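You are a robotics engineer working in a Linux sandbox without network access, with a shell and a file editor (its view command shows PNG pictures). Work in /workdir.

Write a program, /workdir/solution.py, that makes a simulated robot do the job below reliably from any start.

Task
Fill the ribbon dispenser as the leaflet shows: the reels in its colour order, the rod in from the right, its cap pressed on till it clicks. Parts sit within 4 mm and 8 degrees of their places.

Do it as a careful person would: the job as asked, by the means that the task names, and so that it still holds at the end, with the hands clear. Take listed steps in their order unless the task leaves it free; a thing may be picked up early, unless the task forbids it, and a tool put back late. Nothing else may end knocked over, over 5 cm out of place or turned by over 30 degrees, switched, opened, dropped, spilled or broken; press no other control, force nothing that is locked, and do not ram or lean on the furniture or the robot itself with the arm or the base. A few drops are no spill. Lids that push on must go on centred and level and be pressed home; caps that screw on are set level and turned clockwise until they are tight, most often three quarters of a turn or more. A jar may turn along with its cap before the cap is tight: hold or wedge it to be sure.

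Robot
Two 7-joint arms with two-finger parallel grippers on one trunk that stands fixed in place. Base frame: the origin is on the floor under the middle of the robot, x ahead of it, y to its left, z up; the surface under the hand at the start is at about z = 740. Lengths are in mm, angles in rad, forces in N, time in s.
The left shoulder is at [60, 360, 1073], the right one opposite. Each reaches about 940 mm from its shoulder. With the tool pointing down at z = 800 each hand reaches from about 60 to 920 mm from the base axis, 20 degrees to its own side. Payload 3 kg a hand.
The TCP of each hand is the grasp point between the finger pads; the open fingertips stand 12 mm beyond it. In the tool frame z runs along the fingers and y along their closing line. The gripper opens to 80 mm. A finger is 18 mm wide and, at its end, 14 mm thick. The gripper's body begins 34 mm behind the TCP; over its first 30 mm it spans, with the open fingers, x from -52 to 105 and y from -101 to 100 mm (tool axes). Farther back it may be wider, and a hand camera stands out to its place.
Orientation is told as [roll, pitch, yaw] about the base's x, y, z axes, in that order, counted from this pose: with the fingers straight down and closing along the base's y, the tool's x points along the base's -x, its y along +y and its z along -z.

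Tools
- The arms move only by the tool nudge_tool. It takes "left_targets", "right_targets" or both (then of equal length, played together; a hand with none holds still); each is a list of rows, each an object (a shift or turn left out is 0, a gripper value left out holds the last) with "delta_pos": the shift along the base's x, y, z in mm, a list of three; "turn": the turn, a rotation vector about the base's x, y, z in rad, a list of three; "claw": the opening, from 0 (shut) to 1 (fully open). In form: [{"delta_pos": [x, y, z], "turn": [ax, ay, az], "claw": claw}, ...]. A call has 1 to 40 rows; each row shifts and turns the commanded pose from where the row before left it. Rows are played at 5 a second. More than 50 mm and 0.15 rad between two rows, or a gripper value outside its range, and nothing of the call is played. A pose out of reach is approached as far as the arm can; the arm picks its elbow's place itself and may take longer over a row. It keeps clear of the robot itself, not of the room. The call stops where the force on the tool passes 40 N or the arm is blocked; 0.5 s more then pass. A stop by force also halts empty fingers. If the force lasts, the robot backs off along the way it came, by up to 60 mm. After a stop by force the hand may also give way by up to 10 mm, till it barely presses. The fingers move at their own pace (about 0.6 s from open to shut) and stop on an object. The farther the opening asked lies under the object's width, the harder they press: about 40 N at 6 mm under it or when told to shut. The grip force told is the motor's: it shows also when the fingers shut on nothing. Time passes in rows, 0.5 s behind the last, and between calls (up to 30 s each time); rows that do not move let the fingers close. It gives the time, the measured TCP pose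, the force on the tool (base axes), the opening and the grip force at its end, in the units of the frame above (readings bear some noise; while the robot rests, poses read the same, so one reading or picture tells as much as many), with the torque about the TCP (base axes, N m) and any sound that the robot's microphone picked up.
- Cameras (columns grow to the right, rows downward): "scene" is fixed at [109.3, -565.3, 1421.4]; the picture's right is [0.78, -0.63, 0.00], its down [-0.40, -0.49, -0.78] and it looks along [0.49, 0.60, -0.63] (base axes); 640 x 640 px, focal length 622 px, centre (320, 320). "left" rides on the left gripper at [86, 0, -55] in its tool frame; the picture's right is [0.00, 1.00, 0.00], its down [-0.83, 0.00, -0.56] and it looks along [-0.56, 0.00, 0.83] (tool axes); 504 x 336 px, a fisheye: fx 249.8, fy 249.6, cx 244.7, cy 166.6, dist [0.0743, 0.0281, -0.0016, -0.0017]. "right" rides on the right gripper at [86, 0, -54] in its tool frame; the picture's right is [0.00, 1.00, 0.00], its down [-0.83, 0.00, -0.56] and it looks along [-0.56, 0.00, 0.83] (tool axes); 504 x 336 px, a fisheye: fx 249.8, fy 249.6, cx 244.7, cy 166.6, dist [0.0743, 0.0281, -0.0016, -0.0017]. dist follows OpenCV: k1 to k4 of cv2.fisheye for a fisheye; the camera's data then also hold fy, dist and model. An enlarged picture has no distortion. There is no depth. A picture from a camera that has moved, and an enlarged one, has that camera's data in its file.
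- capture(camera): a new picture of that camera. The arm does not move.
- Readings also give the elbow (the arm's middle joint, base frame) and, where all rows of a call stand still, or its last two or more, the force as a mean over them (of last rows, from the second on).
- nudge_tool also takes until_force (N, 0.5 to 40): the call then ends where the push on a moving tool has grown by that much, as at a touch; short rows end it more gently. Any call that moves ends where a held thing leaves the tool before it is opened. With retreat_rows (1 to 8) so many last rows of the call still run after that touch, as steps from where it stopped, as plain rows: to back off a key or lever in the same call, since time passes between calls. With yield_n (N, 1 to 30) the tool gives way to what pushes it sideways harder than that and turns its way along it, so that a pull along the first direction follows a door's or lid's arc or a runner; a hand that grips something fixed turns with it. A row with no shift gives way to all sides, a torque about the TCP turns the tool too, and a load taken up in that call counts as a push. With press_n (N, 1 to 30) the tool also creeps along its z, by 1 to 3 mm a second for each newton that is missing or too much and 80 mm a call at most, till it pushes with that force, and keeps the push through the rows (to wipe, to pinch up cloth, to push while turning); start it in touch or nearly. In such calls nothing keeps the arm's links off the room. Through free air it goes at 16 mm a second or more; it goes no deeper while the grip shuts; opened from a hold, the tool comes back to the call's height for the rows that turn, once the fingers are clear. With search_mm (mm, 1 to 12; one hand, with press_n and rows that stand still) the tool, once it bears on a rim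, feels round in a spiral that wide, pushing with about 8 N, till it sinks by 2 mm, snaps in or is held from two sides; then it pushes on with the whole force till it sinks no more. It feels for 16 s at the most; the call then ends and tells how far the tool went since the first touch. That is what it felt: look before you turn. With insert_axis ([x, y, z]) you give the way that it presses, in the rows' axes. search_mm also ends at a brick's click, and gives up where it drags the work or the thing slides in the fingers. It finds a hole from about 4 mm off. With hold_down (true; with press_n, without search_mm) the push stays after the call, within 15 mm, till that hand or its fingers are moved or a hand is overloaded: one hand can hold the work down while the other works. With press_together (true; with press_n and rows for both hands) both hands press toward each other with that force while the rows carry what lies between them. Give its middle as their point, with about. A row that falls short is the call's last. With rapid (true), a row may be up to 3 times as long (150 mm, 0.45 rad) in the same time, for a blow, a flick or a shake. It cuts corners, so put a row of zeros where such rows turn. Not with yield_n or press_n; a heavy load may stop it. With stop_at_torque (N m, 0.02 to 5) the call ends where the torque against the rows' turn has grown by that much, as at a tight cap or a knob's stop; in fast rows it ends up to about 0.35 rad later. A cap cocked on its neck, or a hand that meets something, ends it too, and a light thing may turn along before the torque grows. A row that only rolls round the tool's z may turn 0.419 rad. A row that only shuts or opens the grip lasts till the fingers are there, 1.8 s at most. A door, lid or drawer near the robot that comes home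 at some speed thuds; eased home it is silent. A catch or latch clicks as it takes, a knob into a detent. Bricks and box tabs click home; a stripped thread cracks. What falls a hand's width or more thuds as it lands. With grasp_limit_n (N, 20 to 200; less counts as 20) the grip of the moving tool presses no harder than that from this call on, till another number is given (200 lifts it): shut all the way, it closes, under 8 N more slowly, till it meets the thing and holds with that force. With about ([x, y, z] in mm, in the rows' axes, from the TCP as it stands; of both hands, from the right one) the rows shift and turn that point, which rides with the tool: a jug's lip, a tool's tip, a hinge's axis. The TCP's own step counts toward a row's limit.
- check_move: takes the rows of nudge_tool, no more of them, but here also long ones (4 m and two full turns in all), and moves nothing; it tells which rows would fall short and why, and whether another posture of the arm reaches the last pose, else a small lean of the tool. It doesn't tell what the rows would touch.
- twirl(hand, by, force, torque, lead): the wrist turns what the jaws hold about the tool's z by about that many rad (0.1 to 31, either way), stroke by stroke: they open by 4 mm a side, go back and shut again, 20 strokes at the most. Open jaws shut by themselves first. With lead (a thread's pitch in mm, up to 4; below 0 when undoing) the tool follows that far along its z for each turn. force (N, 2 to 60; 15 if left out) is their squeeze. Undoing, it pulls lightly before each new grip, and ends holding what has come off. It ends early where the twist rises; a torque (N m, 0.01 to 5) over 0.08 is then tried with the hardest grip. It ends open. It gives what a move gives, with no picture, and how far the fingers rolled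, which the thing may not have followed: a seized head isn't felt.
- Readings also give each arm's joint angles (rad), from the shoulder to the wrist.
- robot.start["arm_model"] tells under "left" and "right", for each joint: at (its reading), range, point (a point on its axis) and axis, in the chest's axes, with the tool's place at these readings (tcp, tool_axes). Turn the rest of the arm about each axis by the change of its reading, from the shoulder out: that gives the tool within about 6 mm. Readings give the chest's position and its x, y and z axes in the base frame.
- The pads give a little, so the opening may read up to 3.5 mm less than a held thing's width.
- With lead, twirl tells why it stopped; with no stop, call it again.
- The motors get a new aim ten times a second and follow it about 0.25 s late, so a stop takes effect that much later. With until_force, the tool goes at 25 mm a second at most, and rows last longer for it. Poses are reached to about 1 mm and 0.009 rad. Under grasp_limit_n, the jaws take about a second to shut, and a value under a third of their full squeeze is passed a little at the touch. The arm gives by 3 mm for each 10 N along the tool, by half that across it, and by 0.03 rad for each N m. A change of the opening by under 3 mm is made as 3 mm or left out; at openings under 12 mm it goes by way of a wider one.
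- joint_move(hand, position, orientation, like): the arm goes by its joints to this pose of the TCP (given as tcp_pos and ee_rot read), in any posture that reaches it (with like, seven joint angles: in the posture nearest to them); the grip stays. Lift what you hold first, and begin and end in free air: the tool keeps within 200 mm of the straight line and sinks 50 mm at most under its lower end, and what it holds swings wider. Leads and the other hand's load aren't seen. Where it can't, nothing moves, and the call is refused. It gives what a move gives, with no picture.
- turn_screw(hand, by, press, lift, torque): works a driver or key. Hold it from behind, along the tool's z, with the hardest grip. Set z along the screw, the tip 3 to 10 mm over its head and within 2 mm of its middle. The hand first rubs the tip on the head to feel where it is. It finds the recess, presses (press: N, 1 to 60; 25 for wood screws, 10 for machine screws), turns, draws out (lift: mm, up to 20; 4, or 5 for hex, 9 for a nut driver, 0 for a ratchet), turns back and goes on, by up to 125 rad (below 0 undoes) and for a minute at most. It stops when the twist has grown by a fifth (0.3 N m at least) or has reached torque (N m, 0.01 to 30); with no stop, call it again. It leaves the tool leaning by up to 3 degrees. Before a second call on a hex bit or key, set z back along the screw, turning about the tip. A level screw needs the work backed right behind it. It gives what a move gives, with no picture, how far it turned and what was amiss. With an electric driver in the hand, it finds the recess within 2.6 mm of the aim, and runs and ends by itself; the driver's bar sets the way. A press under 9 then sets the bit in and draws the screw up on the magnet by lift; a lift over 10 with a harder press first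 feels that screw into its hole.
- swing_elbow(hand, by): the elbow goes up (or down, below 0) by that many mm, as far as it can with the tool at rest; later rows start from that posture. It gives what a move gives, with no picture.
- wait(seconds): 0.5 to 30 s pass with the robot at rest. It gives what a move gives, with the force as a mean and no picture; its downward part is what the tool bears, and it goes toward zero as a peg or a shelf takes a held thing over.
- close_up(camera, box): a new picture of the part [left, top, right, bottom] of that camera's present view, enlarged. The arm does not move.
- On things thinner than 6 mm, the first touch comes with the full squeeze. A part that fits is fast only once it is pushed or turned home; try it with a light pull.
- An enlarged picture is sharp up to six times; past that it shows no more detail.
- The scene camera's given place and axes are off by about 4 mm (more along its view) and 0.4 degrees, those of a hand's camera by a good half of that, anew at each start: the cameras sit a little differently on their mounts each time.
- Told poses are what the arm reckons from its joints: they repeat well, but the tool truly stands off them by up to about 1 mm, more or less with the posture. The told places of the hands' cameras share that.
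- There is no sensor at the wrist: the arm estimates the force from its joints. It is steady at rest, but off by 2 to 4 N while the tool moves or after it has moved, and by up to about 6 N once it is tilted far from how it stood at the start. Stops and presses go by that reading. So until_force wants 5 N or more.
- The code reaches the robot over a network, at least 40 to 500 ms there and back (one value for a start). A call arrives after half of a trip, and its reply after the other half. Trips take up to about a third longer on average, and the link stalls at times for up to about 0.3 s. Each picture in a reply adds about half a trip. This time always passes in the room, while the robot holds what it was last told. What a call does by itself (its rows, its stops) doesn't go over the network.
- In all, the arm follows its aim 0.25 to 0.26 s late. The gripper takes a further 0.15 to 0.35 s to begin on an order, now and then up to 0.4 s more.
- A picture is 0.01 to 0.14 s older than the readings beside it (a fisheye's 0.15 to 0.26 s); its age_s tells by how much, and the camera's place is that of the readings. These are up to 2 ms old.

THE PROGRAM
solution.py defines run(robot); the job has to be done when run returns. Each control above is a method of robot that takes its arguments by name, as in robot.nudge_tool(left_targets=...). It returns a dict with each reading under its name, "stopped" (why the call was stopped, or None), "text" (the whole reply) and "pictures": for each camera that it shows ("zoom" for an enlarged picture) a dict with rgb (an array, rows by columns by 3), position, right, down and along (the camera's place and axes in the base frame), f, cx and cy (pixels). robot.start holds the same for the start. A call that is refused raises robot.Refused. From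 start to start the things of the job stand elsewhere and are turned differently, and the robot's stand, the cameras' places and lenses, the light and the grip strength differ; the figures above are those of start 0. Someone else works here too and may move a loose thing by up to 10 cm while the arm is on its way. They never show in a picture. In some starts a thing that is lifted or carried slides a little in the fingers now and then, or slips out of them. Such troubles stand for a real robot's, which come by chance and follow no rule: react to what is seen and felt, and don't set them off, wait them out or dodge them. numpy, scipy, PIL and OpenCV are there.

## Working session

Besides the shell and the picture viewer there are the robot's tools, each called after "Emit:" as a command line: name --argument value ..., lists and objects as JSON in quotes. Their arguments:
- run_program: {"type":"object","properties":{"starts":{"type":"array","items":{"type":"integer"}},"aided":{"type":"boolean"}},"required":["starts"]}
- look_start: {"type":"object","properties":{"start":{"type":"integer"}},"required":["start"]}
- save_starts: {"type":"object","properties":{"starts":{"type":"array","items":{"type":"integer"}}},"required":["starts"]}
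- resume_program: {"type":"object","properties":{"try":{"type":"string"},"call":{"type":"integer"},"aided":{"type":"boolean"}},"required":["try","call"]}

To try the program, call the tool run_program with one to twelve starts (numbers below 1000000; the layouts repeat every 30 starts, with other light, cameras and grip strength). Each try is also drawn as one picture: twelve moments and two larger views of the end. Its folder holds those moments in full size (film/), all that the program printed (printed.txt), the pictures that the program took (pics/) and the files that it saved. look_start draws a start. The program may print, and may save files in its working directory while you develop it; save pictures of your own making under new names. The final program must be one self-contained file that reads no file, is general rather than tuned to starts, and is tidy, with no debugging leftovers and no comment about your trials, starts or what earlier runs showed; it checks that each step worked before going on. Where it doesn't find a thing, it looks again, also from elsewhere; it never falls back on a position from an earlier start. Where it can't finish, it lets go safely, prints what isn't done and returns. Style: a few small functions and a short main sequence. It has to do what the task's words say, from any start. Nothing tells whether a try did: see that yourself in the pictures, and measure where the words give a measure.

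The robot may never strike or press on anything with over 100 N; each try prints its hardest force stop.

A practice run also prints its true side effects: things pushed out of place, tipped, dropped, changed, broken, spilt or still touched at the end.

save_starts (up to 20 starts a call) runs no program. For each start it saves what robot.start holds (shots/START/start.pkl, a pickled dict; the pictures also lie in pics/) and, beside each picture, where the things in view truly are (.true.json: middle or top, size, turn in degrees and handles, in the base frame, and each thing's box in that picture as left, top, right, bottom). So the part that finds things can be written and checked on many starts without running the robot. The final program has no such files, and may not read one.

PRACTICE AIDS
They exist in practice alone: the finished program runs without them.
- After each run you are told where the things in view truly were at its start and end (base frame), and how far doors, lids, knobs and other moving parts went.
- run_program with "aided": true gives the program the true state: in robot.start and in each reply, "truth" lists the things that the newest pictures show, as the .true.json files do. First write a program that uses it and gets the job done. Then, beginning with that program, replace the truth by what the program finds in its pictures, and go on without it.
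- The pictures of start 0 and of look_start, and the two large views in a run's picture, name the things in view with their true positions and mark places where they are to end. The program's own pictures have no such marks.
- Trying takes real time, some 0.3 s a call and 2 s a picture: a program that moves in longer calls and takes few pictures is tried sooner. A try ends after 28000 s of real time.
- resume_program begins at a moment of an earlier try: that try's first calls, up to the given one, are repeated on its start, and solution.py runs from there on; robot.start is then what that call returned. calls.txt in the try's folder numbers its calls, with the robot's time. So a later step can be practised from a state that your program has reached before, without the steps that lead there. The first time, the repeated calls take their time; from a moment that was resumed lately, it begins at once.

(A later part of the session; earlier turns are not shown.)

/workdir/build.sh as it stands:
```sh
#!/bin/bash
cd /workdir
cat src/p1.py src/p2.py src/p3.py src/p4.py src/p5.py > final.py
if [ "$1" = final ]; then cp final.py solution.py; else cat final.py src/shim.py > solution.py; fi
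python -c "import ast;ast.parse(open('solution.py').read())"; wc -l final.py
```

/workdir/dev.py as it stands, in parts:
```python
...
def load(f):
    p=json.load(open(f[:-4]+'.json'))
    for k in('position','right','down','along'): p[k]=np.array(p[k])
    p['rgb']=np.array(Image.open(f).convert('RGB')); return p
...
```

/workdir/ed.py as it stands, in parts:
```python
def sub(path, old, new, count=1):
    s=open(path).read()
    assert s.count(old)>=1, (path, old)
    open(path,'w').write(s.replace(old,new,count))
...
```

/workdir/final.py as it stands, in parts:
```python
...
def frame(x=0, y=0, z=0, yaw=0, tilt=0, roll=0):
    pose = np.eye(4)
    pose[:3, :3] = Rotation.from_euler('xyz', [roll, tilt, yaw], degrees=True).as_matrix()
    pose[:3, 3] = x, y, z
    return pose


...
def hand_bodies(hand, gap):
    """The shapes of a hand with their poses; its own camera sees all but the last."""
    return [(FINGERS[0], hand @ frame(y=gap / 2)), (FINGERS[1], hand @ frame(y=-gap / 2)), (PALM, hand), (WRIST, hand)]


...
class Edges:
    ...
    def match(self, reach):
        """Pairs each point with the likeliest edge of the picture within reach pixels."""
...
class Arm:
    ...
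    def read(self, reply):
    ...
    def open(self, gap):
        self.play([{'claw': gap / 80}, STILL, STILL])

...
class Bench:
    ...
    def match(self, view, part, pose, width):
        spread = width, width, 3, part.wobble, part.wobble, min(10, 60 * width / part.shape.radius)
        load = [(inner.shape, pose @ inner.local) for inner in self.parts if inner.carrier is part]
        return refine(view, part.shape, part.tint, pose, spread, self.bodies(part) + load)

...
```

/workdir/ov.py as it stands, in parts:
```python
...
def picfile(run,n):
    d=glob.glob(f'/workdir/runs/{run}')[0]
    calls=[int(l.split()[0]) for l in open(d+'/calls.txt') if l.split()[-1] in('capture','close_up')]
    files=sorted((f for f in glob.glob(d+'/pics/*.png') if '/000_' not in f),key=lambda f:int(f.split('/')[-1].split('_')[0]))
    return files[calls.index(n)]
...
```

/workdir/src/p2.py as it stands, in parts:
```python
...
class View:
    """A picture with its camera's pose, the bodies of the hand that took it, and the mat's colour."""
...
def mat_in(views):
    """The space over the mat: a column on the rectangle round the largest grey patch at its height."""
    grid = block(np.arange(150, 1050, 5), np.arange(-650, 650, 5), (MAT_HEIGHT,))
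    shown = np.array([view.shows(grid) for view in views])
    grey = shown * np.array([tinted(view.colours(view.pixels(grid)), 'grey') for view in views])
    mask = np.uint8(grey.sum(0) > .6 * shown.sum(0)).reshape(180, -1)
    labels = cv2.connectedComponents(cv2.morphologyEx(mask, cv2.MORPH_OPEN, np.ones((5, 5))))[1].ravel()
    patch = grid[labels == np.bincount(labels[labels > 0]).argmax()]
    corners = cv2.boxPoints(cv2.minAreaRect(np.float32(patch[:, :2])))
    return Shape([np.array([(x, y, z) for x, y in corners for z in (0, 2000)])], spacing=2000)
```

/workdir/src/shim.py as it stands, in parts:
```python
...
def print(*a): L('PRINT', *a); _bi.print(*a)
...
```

View /workdir/runs/016_start5/film.png

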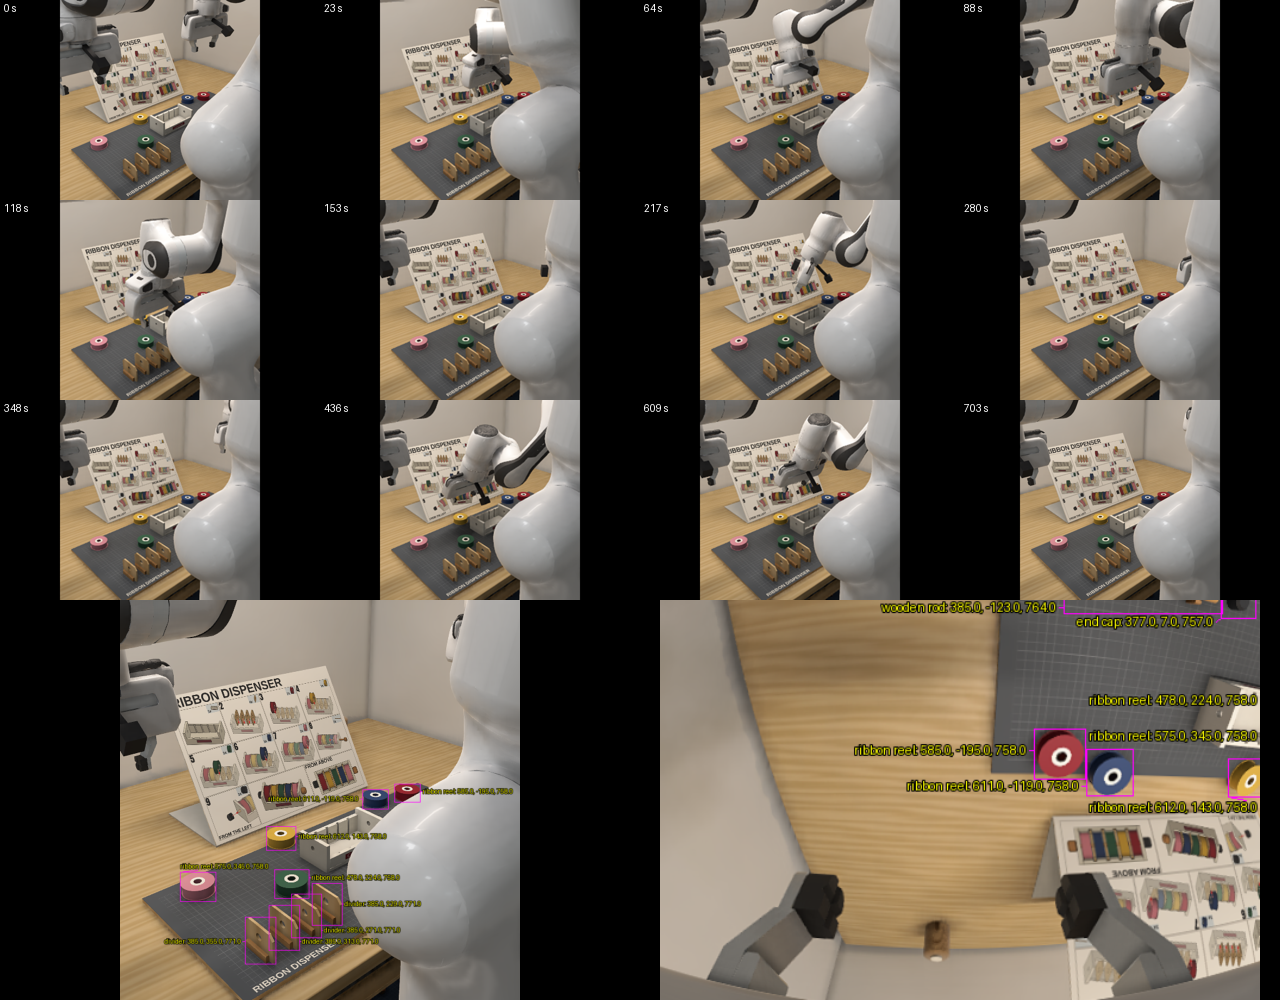

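```bash
cd /workdir && python - <<'E'
import pickle,numpy as np,glob
np.set_printoptions(precision=2,suppress=True,linewidth=200)
for d in sorted(glob.glob('runs/016*')):
    M=pickle.load(open(d+'/moves.pkl','rb'))
    R=[m for m in M if m[1]=='right']
    R.sort(key=lambda m:m[9][1])
    print(d)
    for k in R[:4]: print('   ',k[0],k[3],np.degrees(k[4]),k[9],k[10][:4])
    Lf=[m for m in M if m[1]=='left']; print('  left elbow max y',max(m[9][1] for m in Lf), 'min x', min(m[9][0] for m in M))
E
grep -h untwist runs/016*/log.txt | cut -c1-170 | head -40; grep -h "calls\|joint_move" runs/016_start10/calls.txt | head
```

```text
runs/016_start10
    194 [564.9, -183.9, 797.2] [  0.92  61.88 -29.51] [362.1, -444.9, 1162.9] [-0.447, 1.094, 0.716, 1.538]
    199 [564.6, -183.0, 837.0] [ -0.63  62.28 -30.83] [354.0, -444.0, 1187.0] [-0.459, 1.016, 0.731, 1.567]
    196 [564.5, -182.8, 795.4] [ -0.63  62.28 -30.83] [364.1, -442.9, 1160.0] [-0.44, 1.101, 0.712, 1.525]
    197 [564.6, -183.2, 777.1] [ -0.63  62.28 -30.83] [366.9, -441.0, 1148.9] [-0.424, 1.134, 0.693, 1.504]
  left elbow max y 636.1 min x -13.0
runs/016_start12
    194 [623.9, -284.7, 797.1] [  0.06  61.88 -59.87] [350.0, -430.9, 1206.0] [-0.3, 0.902, 0.218, 1.585]
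    196 [622.8, -285.7, 799.5] [ -0.23  60.85 -60.1 ] [348.0, -429.0, 1211.2] [-0.295, 0.883, 0.215, 1.602]
    197 [623.2, -285.4, 777.8] [ -0.8   60.1  -60.62] [354.0, -428.1, 1199.1] [-0.284, 0.925, 0.208, 1.581]
    198 [623.2, -285.4, 777.9] [ -0.8   60.1  -60.62] [354.0, -428.1, 1199.1] [-0.284, 0.925, 0.208, 1.581]
  left elbow max y 442.2 min x -15.0
runs/016_start2
    94 [519.2, -376.5, 1020.0] [-0.17  0.    0.11] [78.0, -394.7, 1397.0] [0.466, -0.225, -0.49, 2.433]
    1 [420.0, -199.5, 999.9] [ -0.06 -10.08   0.11] [6.0, -390.1, 1394.0] [0.469, -0.445, -0.035, 2.77]
    7 [519.9, -400.6, 1020.2] [-0.11  0.11 -0.23] [79.0, -389.0, 1398.1] [0.344, -0.211, -0.422, 2.424]
    45 [519.9, -377.5, 1019.8] [-0.17  0.    0.11] [78.9, -374.2, 1399.1] [0.171, -0.201, -0.204, 2.431]
  left elbow max y 400.9 min x -17.0
runs/016_start3
    192 [767.4, -312.3, 869.0] [ -0.11 -24.92  45.09] [311.9, -457.0, 1256.2] [-0.548, 0.759, 0.63, 1.813]
    197 [705.5, -291.4, 824.3] [  0.11 -28.13  30.31] [308.1, -424.9, 1275.0] [-0.398, 0.67, 0.459, 2.107]
    198 [705.5, -291.4, 824.4] [  0.11 -28.02  30.31] [308.1, -424.9, 1275.0] [-0.398, 0.67, 0.459, 2.107]
    210 [663.5, -285.3, 797.8] [ -0.57  62.51 -60.79] [365.2, -424.1, 1170.8] [-0.255, 1.014, 0.18, 1.365]
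  left elbow max y 441.8 min x -14.9
runs/016_start5
    414 [490.1, -264.6, 1019.2] [-0.11 -3.78  4.3 ] [82.8, -481.1, 1375.9] [-1.955, 0.48, 2.199, 2.519]
    415 [476.1, -250.0, 1017.6] [-0.63 -4.93  4.01] [73.0, -473.1, 1379.0] [-2.028, 0.475, 2.304, 2.566]
    413 [516.7, -289.8, 1019.6] [ 0.29 -1.6   5.9 ] [98.9, -467.9, 1379.1] [-1.902, 0.414, 2.089, 2.429]
    416 [519.5, -324.4, 1020.2] [ 0.   -0.23 -0.11] [92.1, -462.1, 1382.1] [-1.998, 0.386, 2.11, 2.417]
  left elbow max y 482.0 min x -33.1
runs/016_start6
    371 [602.5, -325.6, 795.9] [ -0.17  61.71 -60.5 ] [322.9, -506.0, 1200.0] [-0.649, 0.949, 0.541, 1.672]
    374 [603.5, -325.9, 777.0] [ -0.29  60.62 -60.5 ] [328.1, -505.2, 1190.1] [-0.63, 0.977, 0.524, 1.66]
    375 [603.5, -325.9, 777.0] [ -0.29  60.62 -60.5 ] [327.9, -504.0, 1191.0] [-0.63, 0.977, 0.524, 1.66]
    373 [603.2, -326.3, 797.1] [ -0.29  60.62 -60.5 ] [321.9, -503.9, 1204.2] [-0.646, 0.935, 0.539, 1.682]
  left elbow max y 442.9 min x -8.0
runs/016_start7
    366 [620.8, -262.0, 764.7] [  0.   -28.25  75.11] [301.9, -514.1, 1230.0] [-0.77, 0.878, 0.775, 2.19]
    367 [620.9, -262.1, 764.7] [  0.   -28.25  75.  ] [301.9, -514.1, 1230.0] [-0.768, 0.878, 0.775, 2.19]
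    368 [620.8, -262.0, 764.6] [  0.   -28.25  75.  ] [301.9, -514.1, 1230.0] [-0.768, 0.878, 0.775, 2.19]
    364 [620.0, -261.7, 825.1] [  0.11 -27.9   75.29] [273.0, -513.9, 1267.2] [-0.878, 0.759, 0.913, 2.243]
  left elbow max y 418.0 min x -10.9
runs/016_start8
    242 [519.6, -523.9, 1019.6] [-0.4  0.   0. ] [79.1, -449.9, 1387.0] [0.824, -0.278, -1.133, 2.337]
    415 [435.5, -412.6, 765.4] [  0.17  45.32 -89.67] [252.0, -437.9, 1324.9] [-0.391, 0.435, 0.009, 2.471]
    416 [435.5, -412.5, 765.4] [  0.17  45.32 -89.67] [252.0, -437.9, 1324.9] [-0.389, 0.435, 0.009, 2.471]
    336 [526.4, -320.7, 797.0] [-0.29 62.11 -0.46] [356.0, -437.1, 1187.0] [-0.398, 0.995, 0.562, 1.539]
  left elbow max y 483.0 min x -12.1
[8 t14 cpu1] untwist right [0.407, -0.22, -0.485, 2.431, -0.126, 0.908, 0.009] [-0.103, -0.192, 0.016, 2.428, 0.003, 0.908, -0.091] None
[185 t338 cpu24] untwist left [-0.752, -0.178, 0.497, 2.388, 0.11, 0.913, -0.33] [-0.136, -0.155, -0.108, 2.389, -0.019, 0.908, -0.232] None
[201 t374 cpu24] untwist right [-0.843, -0.304, 0.897, 2.417, 0.293, 0.942, -0.15] [0.045, -0.195, 0.031, 2.435, 0.007, 0.899, 0.068] None
[228 t424 cpu24] untwist right [0.545, -0.216, -0.459, 2.428, -0.122, 0.908, 0.178] [0.037, -0.195, 0.04, 2.433, 0.01, 0.901, 0.066] None
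[286 t542 cpu26] untwist left [1.763, 0.346, -2.044, 2.374, 0.374, 0.963, -0.529] [-0.105, -0.157, -0.14, 2.389, -0.024, 0.906, -0.227] None
[358 t683 cpu28] untwist right [0.808, -0.255, -0.714, 2.424, -0.202, 0.922, 0.236] [0.04, -0.195, 0.035, 2.433, 0.007, 0.901, 0.073] None
[400 t766 cpu29] untwist left [0.698, -0.253, -0.92, 2.379, -0.246, 0.935, -0.052] [-0.113, -0.159, -0.129, 2.391, -0.03, 0.904, -0.22] None
[500 t940 cpu33] untwist left [-1.887, 0.885, 1.819, 2.313, -0.899, 1.279, 0.408] [-0.175, -0.157, -0.07, 2.389, -0.016, 0.904, -0.234] None
[564 t1039 cpu42] untwist right [0.614, -0.229, -0.527, 2.435, -0.147, 0.904, 0.183] [0.042, -0.192, 0.033, 2.428, 0.007, 0.909, 0.073] None
[647 t1178 cpu55] untwist right [0.466, -0.211, -0.386, 2.433, -0.091, 0.902, 0.14] [0.042, -0.192, 0.033, 2.429, 0.007, 0.906, 0.075] None
[740 t1351 cpu67] untwist right [0.707, -0.237, -0.62, 2.428, -0.171, 0.915, 0.202] [0.049, -0.194, 0.028, 2.429, 0.005, 0.906, 0.075] None
[822 t1477 cpu79] untwist right [0.693, -0.237, -0.604, 2.429, -0.171, 0.911, 0.201] [0.045, -0.195, 0.031, 2.433, 0.007, 0.902, 0.075] None
[920 t1656 cpu92] untwist right [0.799, -0.251, -0.707, 2.421, -0.201, 0.927, 0.225] [0.049, -0.194, 0.03, 2.428, 0.003, 0.909, 0.079] None
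[1019 t1832 cpu105] untwist right [0.674, -0.234, -0.585, 2.429, -0.161, 0.911, 0.197] [0.049, -0.192, 0.028, 2.426, 0.009, 0.908, 0.065] None
[1057 t1904 cpu111] untwist left [-1.831, 1.051, 1.826, 2.3, -1.025, 1.401, 0.492] [-0.152, -0.155, -0.093, 2.388, -0.021, 0.908, -0.232] None
[1110 t1988 cpu118] untwist right [0.7, -0.239, -0.613, 2.429, -0.173, 0.916, 0.201] [0.031, -0.194, 0.044, 2.429, 0.012, 0.906, 0.066] None
[1205 t2152 cpu130] untwist right [0.77, -0.251, -0.677, 2.428, -0.199, 0.918, 0.23] [0.045, -0.195, 0.03, 2.431, 0.009, 0.902, 0.07] None
[1291 t2316 cpu140] untwist right [0.686, -0.234, -0.597, 2.426, -0.162, 0.916, 0.201] [0.044, -0.195, 0.033, 2.431, 0.01, 0.906, 0.068] None
[1400 t2514 cpu154] untwist right [0.513, -0.209, -0.428, 2.426, -0.112, 0.911, 0.169] [0.086, -0.194, -0.007, 2.429, -0.005, 0.908, 0.079] None
[29 t49 cpu1] untwist left [-0.768, -0.265, 0.719, 2.431, 0.216, 0.918, -0.208] [-0.024, -0.197, -0.009, 2.433, 0.0, 0.904, -0.033] None
[57 t92 cpu2] untwist right [0.246, -0.197, -0.379, 2.419, -0.094, 0.909, -0.073] [-0.127, -0.185, -0.012, 2.419, -0.003, 0.906, -0.141] None
[82 t149 cpu15] untwist right [0.234, -0.195, -0.368, 2.417, -0.089, 0.911, -0.075] [-0.131, -0.183, -0.01, 2.417, -0.002, 0.909, -0.14] None
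[281 t514 cpu27] untwist left [-0.62, -0.239, 0.576, 2.436, 0.161, 0.906, -0.157] [-0.024, -0.197, -0.009, 2.435, 0.0, 0.902, -0.035] None
[317 t584 cpu28] untwist left [0.841, -0.298, -0.853, 2.424, -0.279, 0.937, 0.173] [-0.017, -0.197, -0.017, 2.433, -0.002, 0.904, -0.031] None
[564 t993 cpu35] untwist left [0.389, -0.216, -0.414, 2.433, -0.108, 0.908, 0.044] [0.009, -0.199, -0.044, 2.435, -0.007, 0.904, -0.026] None
[8 t14 cpu1] untwist right [0.344, -0.211, -0.422, 2.424, -0.11, 0.915, -0.002] [-0.106, -0.19, 0.019, 2.424, 0.005, 0.911, -0.089] None
[27 t48 cpu1] untwist left [-0.787, -0.225, 0.637, 2.41, 0.168, 0.923, -0.271] [-0.138, -0.185, 0.003, 2.419, -0.002, 0.908, -0.133] None
[95 t196 cpu22] untwist right [0.466, -0.225, -0.49, 2.433, -0.138, 0.913, 0.068] [-0.061, -0.197, 0.024, 2.433, 0.003, 0.904, -0.042] None
[51 t82 cpu2] untwist left [-0.482, -0.22, 0.443, 2.433, 0.122, 0.909, -0.12] [-0.079, -0.197, 0.044, 2.433, 0.014, 0.902, -0.04] None
[89 t171 cpu21] untwist right [0.318, -0.208, -0.452, 2.421, -0.112, 0.911, -0.056] [-0.094, -0.185, -0.047, 2.419, -0.007, 0.906, -0.134] None
[390 t661 cpu29] untwist right [0.667, -0.264, -0.787, 2.419, -0.243, 0.922, 0.047] [-0.127, -0.185, -0.012, 2.421, -0.007, 0.902, -0.134] None
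[8 t13 cpu1] untwist right [0.283, -0.206, -0.365, 2.428, -0.086, 0.909, -0.023] [-0.068, -0.195, -0.017, 2.435, -0.003, 0.897, -0.084] None
[30 t51 cpu1] untwist left [-0.606, -0.159, 0.354, 2.381, 0.063, 0.916, -0.295] [-0.187, -0.155, -0.059, 2.388, -0.009, 0.908, -0.239] None
[76 t135 cpu8] untwist left [0.222, -0.176, -0.463, 2.389, -0.099, 0.909, -0.176] [-0.112, -0.157, -0.133, 2.389, -0.026, 0.906, -0.23] None
[167 t291 cpu27] untwist right [-0.281, -0.208, 0.354, 2.431, 0.084, 0.904, 0.009] [0.033, -0.192, 0.045, 2.426, 0.01, 0.911, 0.073] None
[201 t345 cpu35] untwist left [0.916, -0.36, -1.124, 2.37, -0.393, 0.974, 0.044] [-0.108, -0.157, -0.138, 2.389, -0.024, 0.904, -0.229] None
[241 t412 cpu44] untwist left [0.969, -0.407, -1.168, 2.37, -0.454, 0.986, 0.094] [-0.099, -0.157, -0.147, 2.388, -0.026, 0.909, -0.23] None
[400 t662 cpu82] untwist right [-0.374, -0.213, 0.443, 2.426, 0.11, 0.909, -0.007] [0.03, -0.195, 0.047, 2.433, 0.014, 0.899, 0.066] None
[417 t703 cpu84] untwist right [-1.998, 0.386, 2.11, 2.417, -0.403, 0.965, 0.384] [0.037, -0.19, 0.042, 2.426, 0.005, 0.908, 0.075] None
[29 t48 cpu1] untwist left [-0.449, -0.215, 0.62, 2.407, 0.155, 0.916, 0.061] [0.087, -0.175, 0.094, 2.409, 0.017, 0.906, 0.168] None
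8 14.4 s joint_move
185 337.7 s joint_move
201 374.1 s joint_move
228 423.7 s joint_move
286 541.5 s joint_move
358 683.1 s joint_move
400 765.8 s joint_move
500 939.5 s joint_move
564 1039.1 s joint_move
647 1177.6 s joint_move
```

```bash
cd /workdir && for s in 3 6 7 12; do echo == $s; grep -B9 -A8 "PRINT Mishap: the [a-z]* reel does not sit" runs/016_start$s/log.txt | grep -v "MISHAP in\|aim" | cut -c1-190; done
```

```text
== 3
[282 t472 cpu25] PLAN green reel left hand [699.7 330.6 764.1   0.6 -28.   -0. ] to [663.2 285.6 777.   60.   62.    0. ] regrasp
[285 t478 cpu26] watch left ok pic 285 reel green q 0.84 at [700.9 330.7 757.5 -84.5 -14.3  88.6] moved 0.3 err [-0.1 -1.3  0.5] (y-95.0 t14)
[290 t487 cpu26]   feel left 0.0 [ 0.5 -0.3  0.5] F [ 0.3 -0.3 -0.4]
[293 t491 cpu26] took green reel gap 57.8 [700.  330.6 764.2   0.3 -28.1   0.3]
[295 t496 cpu26] check_hold pic 295 reel green q 0.28 0.26 0.26 0.25 at [659.7 276.  798.3 -26.6   0.2  -3. ] moved 5.3 err [-0.3 -3.   2.3] (y-15.0 t90)
[295 t496 cpu26] PRINT Mishap: the green reel does not sit in the fingers as it should
[297 t503 cpu26] check_hold pic 297 reel green q 0.32 0.27 0.26 0.25 at [ 684.4  258.7  776.2 -119.9   -1.2   85.7] moved 5.2 err [ 4.4 -2.3 -0.8] (y-126.0 t14)
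[297 t503 cpu26] PRINT While putting down: the green reel does not sit in the fingers as it should
[298 t506 cpu26] nudge_tool ['left_targets'] stopped in row 6 (left hand): the force on the tool changed by as much as was asked; the commanded pose now li ('left', [679.5, 261.2, 772.1], [-
[298 t506 cpu26]   feel left 32.1 [ 0.1  0.3 32.1] F [-0.7 -0.3 -0.6]
[298 t506 cpu26] release [679.5 261.2 772.1 -30.4 -27.7   0.5] F [-0.7 -0.3 -0.6]
[300 t508 cpu26] locate green reel
[301 t508 cpu26] watch left ok pic 301 reel green q 0.88 at [ 679.4  258.3  758.9 -119.4   -0.    90. ] moved 6.8 err [-0.6 -1.7  0.9] (y-130.0 t0)
== 6
[340 t606 cpu29] PLAN blue reel right hand [ 616.6 -313.1  764.9   -0.2  -28.     0. ] to [ 603.2 -325.6  777.   -60.    62.     0. ] regrasp
[343 t612 cpu29] watch right ok pic 343 reel blue q 0.87 at [ 617.5 -312.9  758.5  -93.    -0.1   90.1] moved 0.4 err [-0.5  0.1  0.5] (y-22.0 t0)
[348 t621 cpu29]   feel left 0.0 [-0.3 -0.   1.2] F [-0.6 -1.7  0.8]
[351 t625 cpu29] took blue reel gap 55.0 [ 616.5 -312.8  764.8    0.   -27.9    0. ]
[353 t631 cpu29] check_hold pic 353 reel blue q 0.36 0.34 0.31 0.19 at [ 594.3 -309.5  794.7 -151.3   -0.4   -6.4] moved 16.0 err [ 1.3 -0.5 -0.3] (y-161.0 t94)
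[353 t631 cpu29] PRINT Mishap: the blue reel does not sit in the fingers as it should
[355 t637 cpu29] check_hold pic 355 reel blue q 0.38 0.34 0.30 0.28 at [ 601.5 -320.   764.9  -90.2    1.1   83.1] moved 16.0 err [0.5 0.  0.9] (y-22.0 t5)
[355 t637 cpu29] PRINT While putting down: the blue reel does not sit in the fingers as it should
[356 t640 cpu29] nudge_tool ['right_targets'] stopped in row 4 (right hand): the force on the tool changed by as much as was asked; the commanded pose now l ('right', [600.1, -319.8, 778.2],
[356 t640 cpu29]   feel left 38.2 [ 0.9  0.4 38.2] F [-1.9 -3.1 -0.1]
[356 t640 cpu29] release [ 600.1 -319.8  778.2    0.1  -27.7    0.2] F [-1.9 -3.1 -0.1]
[358 t643 cpu29] locate blue reel
[359 t643 cpu30] watch right ok pic 359 reel blue q 0.32 0.88 0.24 0.23 at [ 601.7 -320.   758.2   -7.2   -0.1   90. ] moved 2.2 err [-0.3 -0.   0.2] (y-23.0 t0)
== 7
[272 t505 cpu24] PLAN green reel left hand [605.8 231.8 764.1   2.1 -28.   -0. ] to [623.2 185.6 777.   60.   62.    0. ] regrasp
[275 t512 cpu24] watch left ok pic 275 reel green q 0.83 at [607.2 231.5 757.2 -80.1 -13.6  87.5] moved 0.7 err [ 0.2 -1.5  1.2] (y-169.0 t14)
[277 t517 cpu24]   feel left 0.0 [ 0.2 -0.3  0.4] F [0.  0.6 0.2]
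[279 t520 cpu24] took green reel gap 57.4 [606.6 231.6 763.8   2.3 -27.7  -0.3]
[281 t526 cpu24] check_hold pic 281 reel green q 0.26 0.32 0.29 0.28 at [618.8 177.6 789.9 -29.3  -0.4  35.3] moved 8.4 err [-1.2 -2.4 -6.1] (y-13.0 t90)
[281 t526 cpu24] PRINT Mishap: the green reel does not sit in the fingers as it should
[283 t533 cpu25] check_hold pic 283 reel green q 0.31 0.31 0.30 0.30 at [ 626.1  155.9  776.6 -120.4    0.2   85.2] moved 8.6 err [ 7.1 -3.1 -1.4] (y159.0 t11)
[283 t533 cpu25] PRINT While putting down: the green reel does not sit in the fingers as it should
[284 t536 cpu25] nudge_tool ['left_targets'] stopped in row 7 (left hand): the force on the tool changed by as much as was asked; the commanded pose now li ('left', [619.0, 160.1, 770.5], [-
[284 t536 cpu25]   feel left 30.5 [ 0.3  0.2 30.5] F [-0.3  1.4  1.5]
[284 t536 cpu25] release [619.  160.1 770.5 -30.  -27.7  -0.2] F [-0.3  1.4  1.5]
[286 t539 cpu25] locate green reel
[287 t539 cpu25] watch left ok pic 287 reel green q 0.87 at [ 619.1  157.8  758.8 -111.4   -0.    89.9] moved 5.2 err [ 0.1 -1.2  0.8] (y159.0 t0)
--
[341 t635 cpu27] PLAN blue reel right hand [ 707.6 -263.3  764.9   60.2  -28.    -0. ] to [ 643.2 -265.6  777.   -60.    62.     0. ] regrasp
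[344 t642 cpu28] watch right ok pic 344 reel blue q 0.89 at [ 708.3 -263.5  758.1  -27.    -0.1   90.2] moved 1.2 err [-0.7 -0.5  0.1] (y37.0 t0)
[349 t651 cpu28]   feel left 0.0 [-0.3  0.1 -0.1] F [1.5 0.4 0.8]
[351 t655 cpu28] took blue reel gap 54.9 [ 707.6 -264.5  764.6   60.   -27.6   -0.5]
[353 t662 cpu28] check_hold pic 353 reel blue q 0.16 0.25 0.20 0.20 at [ 639.5 -259.6  795.6 -148.9   -0.1   14.9] moved 1.4 err [-3.5  4.4 19.6] (y-149.0 t92)
[353 t662 cpu28] PRINT Mishap: the blue reel does not sit in the fingers as it should
[355 t668 cpu28] check_hold pic 355 reel blue q 0.15 0.30 0.23 0.17 at [ 605.1 -261.5  778.1  -90.2   -1.5  104.8] moved 4.6 err [-15.9  -1.5  -5.9] (y-21.0 t6)
[355 t668 cpu28] PRINT While putting down: the blue reel does not sit in the fingers as it should
[356 t672 cpu28] nudge_tool ['right_targets'] stopped in row 9 (right hand): the force on the tool changed by as much as was asked; the commanded pose now l ('right', [599.6, -260.9, 763.5],
[356 t672 cpu28]   feel left 23.5 [ 0.3  0.2 23.5] F [ 0.9 -1.4  0.2]
[356 t672 cpu28] release [ 599.6 -260.9  763.5   -0.   -27.3   -0.7] F [ 0.9 -1.4  0.2]
[358 t675 cpu28] locate blue reel
[359 t675 cpu29] watch right ok pic 359 reel blue q 0.22 0.83 0.30 0.28 at [ 620.6 -260.7  758.1    2.2   -0.2   89.9] moved 3.5 err [-1.4  0.3  0.1] (y-22.0 t0)
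== 12
[264 t476 cpu26] PLAN green reel left hand [648.4 335.6 764.1  -0.1 -28.   -0. ] to [585.6 263.2 777.   30.   62.    0. ] regrasp
[267 t482 cpu26] watch left ok pic 267 reel green q 0.83 at [649.7 335.4 757.2 -94.2 -12.5  90.8] moved 0.4 err [ 0.7 -0.6  1.2] (y-133.0 t12)
[269 t487 cpu26]   feel left 0.0 [-0.  -0.1 -0.1] F [ 0.  -2.   0.6]
[271 t490 cpu26] took green reel gap 57.5 [648.7 335.2 764.   -0.4 -27.9   0.2]
[273 t496 cpu27] check_hold pic 273 reel green q 0.28 0.31 0.29 0.29 at [577.8 260.4 793.4 -57.4   0.3   1.5] moved 9.5 err [-1.2  0.4 -3.6] (y-48.0 t90)
[273 t496 cpu27] PRINT Mishap: the green reel does not sit in the fingers as it should
[275 t502 cpu27] check_hold pic 275 reel green q 0.25 0.30 0.29 0.29 at [ 581.6  258.4  777.2 -119.7   -2.6   88.9] moved 8.5 err [ 3.6 -1.6  1.2] (y-163.0 t13)
[275 t502 cpu27] PRINT While putting down: the green reel does not sit in the fingers as it should
[276 t504 cpu27] nudge_tool ['left_targets'] stopped in row 6 (left hand): the force on the tool changed by as much as was asked; the commanded pose now li ('left', [578.5, 260.4, 772.1], [0
[276 t504 cpu27]   feel left 32.1 [ 0.8  0.7 32.1] F [ 0.2 -2.2  1.6]
[276 t504 cpu27] release [578.5 260.4 772.1 -30.1 -27.6   0.2] F [ 0.2 -2.2  1.6]
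[278 t507 cpu27] locate green reel
[279 t507 cpu27] watch left ok pic 279 reel green q 0.87 at [ 579.1  258.7  759.4 -126.4   -0.2   90. ] moved 6.1 err [ 1.1 -1.3  1.4] (y-162.0 t0)
```

```bash
cd /workdir && cat ed.py && python - <<'E'
from ed import *
sub('src/p2.py','''    labels = cv2.connectedComponents(cv2.morphologyEx(mask, cv2.MORPH_OPEN, np.ones((5, 5))))[1].ravel()
''','''    mask = cv2.morphologyEx(cv2.morphologyEx(mask, cv2.MORPH_OPEN, np.ones((5, 5))), cv2.MORPH_CLOSE, np.ones((1, 27)))
    labels = cv2.connectedComponents(mask)[1].ravel()
''')
E
./build.sh; cat > t17.py <<'E'
import sys,re
from ov import *
for d in sorted(glob.glob('/workdir/runs/01[3456]_*')):
    run=d.split('/')[-1]
    try:
        log=open(d+'/log.txt').read()
        ns=[int(x) for x in re.findall(r'\[(\d+) t\d+ cpu\d+\] mat ',log)][:2]
        grey={a:np.array(b.split(),float) for a,b in re.findall(r'mount (\w+) \[.*?\] grey \[(.*?)\]',log)}
        box=np.array(re.findall(r'box \[(.*?)\]',log)[0].split(),float)
        caps=[int(l.split()[0]) for l in open(d+'/calls.txt') if l.split()[-1]=='capture']
        out=[]
        for n,k in zip(ns,(2,4)):
            views=[]
            for c in [c for c in caps if c<=n][-k:]:
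                f=picfile(run,c); pic=load(f); side='left' if 'left' in f.split('/')[-1] else 'right'
                v=View(pic,np.eye(4),grey[side]); 
                cam=v.told; tool=np.eye(4); tool[:3,:3]=np.array([[0,1,0],[-.83,0,-.56],[-.56,0,.83]]).T; tool[:3,3]=86,0,-55
                hand=cam@inv(tool)@frame(tilt=180); v.bodies=hand_bodies(hand,80)[:-1]; views.append(v)
            m=mat_in(views).corners; out.append(np.r_[m[:,:2].min(0)-box[:2]-(-190,-350), m[:,:2].max(0)-box[:2]-(110,350)].round())
        print(run,out)
    except Exception as e: print(run,'ERR',repr(e))
E
python t17.py
```

```text
def sub(path, old, new, count=1):
    s=open(path).read()
    assert s.count(old)>=1, (path, old)
    open(path,'w').write(s.replace(old,new,count))
def cut(path, start, end, new):
    s=open(path).read(); a=s.index(start); b=s.index(end,a) if end else len(s)
    open(path,'w').write(s[:a]+new+s[b:])
1110 final.py
013_start0 [array([-4., -1., -8., -5.]), array([ 5.,  4., -5., -6.])]
013_start1 [array([ 5., -1.,  0., -1.]), array([ 5., -1.,  0., -6.])]
013_start10 ERR IndexError('list index out of range')
013_start2 [array([ 6.,  5., -4., -5.]), array([ 6.,  5., -4., -0.])]
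013_start3 [array([-22.,  -5., -11.,  -3.]), array([ 5.,  6., -5., -9.])]
013_start4 [array([ 0.,  5., -5., -0.]), array([ 0.,  5., -5., -0.])]
013_start5 [array([ 5.,  5., -5., -5.])]
013_start9 [array([ 5.,  5., -5., -5.]), array([ 5.,  5., -5., -5.])]
014_start0 ERR IndexError('list index out of range')
015_start0 [array([-4., -1., -8., -5.]), array([ 5.,  4., -5., -6.])]
015_start1 [array([ 5., -1., -0., -6.]), array([ 5., -1., -0., -6.])]
015_start10 [array([ 5.,  4., -5., -1.]), array([ 5.,  9., -5., -1.])]
015_start12 [array([-4.,  1., -3.,  4.]), array([-0.,  5., -5., -5.])]
015_start21 [array([ 6.,  5., -4., -0.]), array([ 6.,  5.,  1., -0.])]
015_start4 [array([ 0.,  5., -5., -0.]), array([ 0.,  5., -5., -0.])]
015_start5 [array([ 5.,  5., -5., -5.])]
015_start9 [array([ 5.,  5., -5., -5.]), array([-0.,  0., -5., -5.])]
016_start10 [array([ 5.,  4., -5., -1.]), array([ 5.,  4., -5., -1.])]
016_start12 [array([-4.,  1., -3.,  4.]), array([-0.,  5., -6., -5.])]
016_start2 [array([ 6.,  5., -4., -5.]), array([ 2., -0., -4., -5.])]
016_start3 [array([-15.,  -2.,  -7.,  -3.]), array([-0.,  6., -5., -4.])]
016_start5 [array([ 6.,  5., -4., -5.]), array([ 0.,  5., -4., -5.])]
016_start6 [array([ 4.,  4., -6., -1.]), array([ 4.,  4., -1., -6.])]
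016_start7 [array([  4.,  11.,  -6., -14.]), array([ 4., 11., -6., -4.])]
016_start8 [array([-1.,  4., -6., -1.]), array([-1.,  4., -6., -1.])]
```

```bash
cd /workdir && cat > t18.py <<'E'
import re,glob,sys,numpy as np,collections
D=collections.defaultdict(list)
for d in sorted(sum((glob.glob('/workdir/runs/'+g) for g in sys.argv[1:]),[])):
    for l in open(d+'/log.txt'):
        m=re.match(r'\[.*?\] (watch \w+ \w+|hold|check_hold|rod) pic (\d+) (\w+) (\w+) q ([\d. ]+) at .* err \[(.*?)\]',l)
        if m:
            q=max(map(float,m[5].split())); e=np.linalg.norm(np.array(m[6].split(),float))
            D[m[3],m[1].split()[0].replace('check_',''),e<7].append((q,d.split('/')[-1][:3]+'_'+d.split('start')[-1],m[2]))
for k in sorted(D):
    v=sorted(D[k],reverse=not k[2]); print(k,len(v),' '.join('%.2f(%s:%s)'%x for x in v[:6]), 'med %.2f'%np.median([x[0] for x in v]))
E
python t18.py '015*' '016*'
```

```text
('cap', 'hold', np.True_) 28 0.54(015_9:493) 0.66(016_6:544) 0.68(015_0:526) 0.68(016_8:519) 0.69(015_1:559) 0.69(016_3:566) med 0.79
('cap', 'watch', np.False_) 245 0.71(015_12:573) 0.68(015_12:572) 0.68(015_12:571) 0.63(015_12:570) 0.61(015_12:130) 0.58(015_12:566) med 0.33
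('cap', 'watch', np.True_) 59 0.41(015_10:111) 0.41(015_12:121) 0.42(015_10:105) 0.43(015_12:107) 0.43(015_12:115) 0.47(015_12:114) med 0.85
('dispenser', 'watch', np.False_) 1 0.84(015_4:10) med 0.84
('dispenser', 'watch', np.True_) 467 0.75(015_4:507) 0.75(015_4:510) 0.76(015_4:455) 0.76(015_4:473) 0.76(015_4:484) 0.76(015_4:491) med 0.89
('divider', 'hold', np.True_) 58 0.85(015_1:113) 0.85(015_4:194) 0.85(016_7:131) 0.88(015_21:135) 0.88(016_7:158) 0.89(015_4:130) med 0.94
('divider', 'watch', np.False_) 110 0.63(016_5:403) 0.58(016_5:318) 0.55(016_5:286) 0.55(016_5:102) 0.54(016_5:261) 0.54(016_5:154) med 0.42
('divider', 'watch', np.True_) 174 0.79(015_9:173) 0.82(016_2:159) 0.83(016_2:161) 0.83(016_2:163) 0.83(016_2:165) 0.83(016_2:64) med 0.94
('reel', 'hold', np.False_) 4 0.41(015_21:285) 0.31(016_7:283) 0.30(016_7:355) 0.25(016_7:353) med 0.30
('reel', 'hold', np.True_) 141 0.28(016_3:295) 0.30(016_12:275) 0.31(016_12:273) 0.32(015_12:310) 0.32(016_3:297) 0.32(016_7:281) med 0.68
('reel', 'watch', np.False_) 10 0.31(016_3:187) 0.00(016_3:193) 0.00(016_3:190) 0.00(016_12:328) 0.00(016_12:325) 0.00(016_12:322) med 0.00
('reel', 'watch', np.True_) 364 0.57(016_7:399) 0.61(015_4:387) 0.62(016_12:373) 0.62(016_3:388) 0.63(015_12:415) 0.64(016_6:261) med 0.85
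('rod', 'hold', np.True_) 26 0.76(016_10:411) 0.77(016_6:457) 0.77(016_7:454) 0.78(015_10:450) 0.78(015_21:432) 0.78(015_4:451) med 0.82
('rod', 'rod', np.True_) 91 0.61(016_6:478) 0.61(016_6:498) 0.61(016_7:491) 0.62(016_7:495) 0.63(015_21:470) 0.63(015_4:492) med 0.75
('rod', 'watch', np.False_) 9 0.65(015_4:514) 0.61(015_1:547) 0.43(015_4:100) 0.41(015_4:107) 0.39(016_8:95) 0.36(016_8:98) med 0.39
('rod', 'watch', np.True_) 51 0.53(015_4:532) 0.53(016_3:530) 0.58(015_9:487) 0.59(015_4:561) 0.62(015_21:524) 0.69(016_3:555) med 0.87
```

```bash
cd /workdir && for f in runs/01[3-6]*/log.txt; do grep -H -B3 -A3 "left the tool" $f | grep "took\|left the tool\|PRINT\|release\|grip" | sed 's/runs.//; s/.log.txt//; s/the commanded pose is now the measured one//' | cut -c1-220; done; echo; grep -h "  grip" runs/01[56]*/log.txt | wc -l
```

```text
013_start1-[190 t367 cpu35] took red reel gap 54.7 [ 644.6 -183.3  764.7    0.2  -27.9    0.4]
013_start1:[191 t371 cpu35] nudge_tool ['right_targets'] stopped in row 13 (right hand): the held thing left the tool;  ('right', [643.8, -184.0, 796.8], [0.9, -0.4, -0.9], 0.0)
013_start1-[191 t371 cpu35] PRINT Trying again: the red reel slipped from the fingers
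015_start1-[243 t488 cpu40] took yellow reel gap 55.0 [679.9 266.8 765.4  -0.3 -28.2   0.1]
015_start1:[244 t492 cpu40] nudge_tool ['left_targets'] stopped in row 18 (left hand): the held thing left the tool;  ('left', [579.3, 246.3, 797.2], [-0.3, 1.5, -3.9], 0.0)
015_start1-[244 t492 cpu40] PRINT Mishap: the yellow reel slipped from the fingers
015_start12-[366 t655 cpu49] took blue reel gap 55.1 [ 682.5 -197.7  765.1   44.7  -28.    -0.2]
015_start12:[368 t660 cpu49] nudge_tool ['right_targets'] stopped in row 14 (right hand): the held thing left the tool;  ('right', [655.3, -202.0, 816.8], [-0.3, -0.2, 1.0], 0.0)
015_start12-[368 t660 cpu49] PRINT Mishap: the blue reel slipped from the fingers
016_start10-[481 t894 cpu31] took cap gap 21.2 [374.3 168.3 766.   60.5 -28.8   0.3]
016_start10:[482 t896 cpu31] nudge_tool ['left_targets'] heard: thud | stopped in row 7 (left hand): the held thing left the tool;  ('left', [396.8, 171.3, 841.0], [2.3, 3.4, -1.0], 0.0)
016_start10-[482 t896 cpu31] PRINT Mishap: the cap slipped from the fingers
016_start6-[228 t404 cpu24] took red reel gap 19.6 [ 538.9 -422.   804.3  -89.7    0.2    0. ]
016_start6:[229 t406 cpu24] nudge_tool ['right_targets'] stopped in row 4 (right hand): the held thing left the tool;  ('right', [538.6, -414.9, 870.1], [-0.7, -1.0, -0.1], 0.0)
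016_start6-[229 t406 cpu24] PRINT Mishap: the red reel slipped from the fingers
016_start6-[239 t419 cpu25] took red reel gap 19.6 [ 537.3 -421.3  804.4  -89.    -0.8    0.1]
016_start6:[240 t422 cpu25] nudge_tool ['right_targets'] stopped in row 11 (right hand): the held thing left the tool;  ('right', [547.5, -265.3, 870.4], [-1.6, -1.2, -0.9], 0.0)
016_start6-[240 t422 cpu25] PRINT Mishap: the red reel slipped from the fingers
016_start7-[313 t590 cpu26] took green reel gap 19.5 [619.5 182.5 804.8 -29.8  -4.8  -0.3]
016_start7:[314 t592 cpu26] nudge_tool ['left_targets'] stopped in row 7 (left hand): the held thing left the tool;  ('left', [629.6, 94.7, 888.4], [-0.2, 1.2, 0.3], 0.0)
016_start7-[314 t592 cpu26] PRINT Mishap: the green reel slipped from the fingers

243
```

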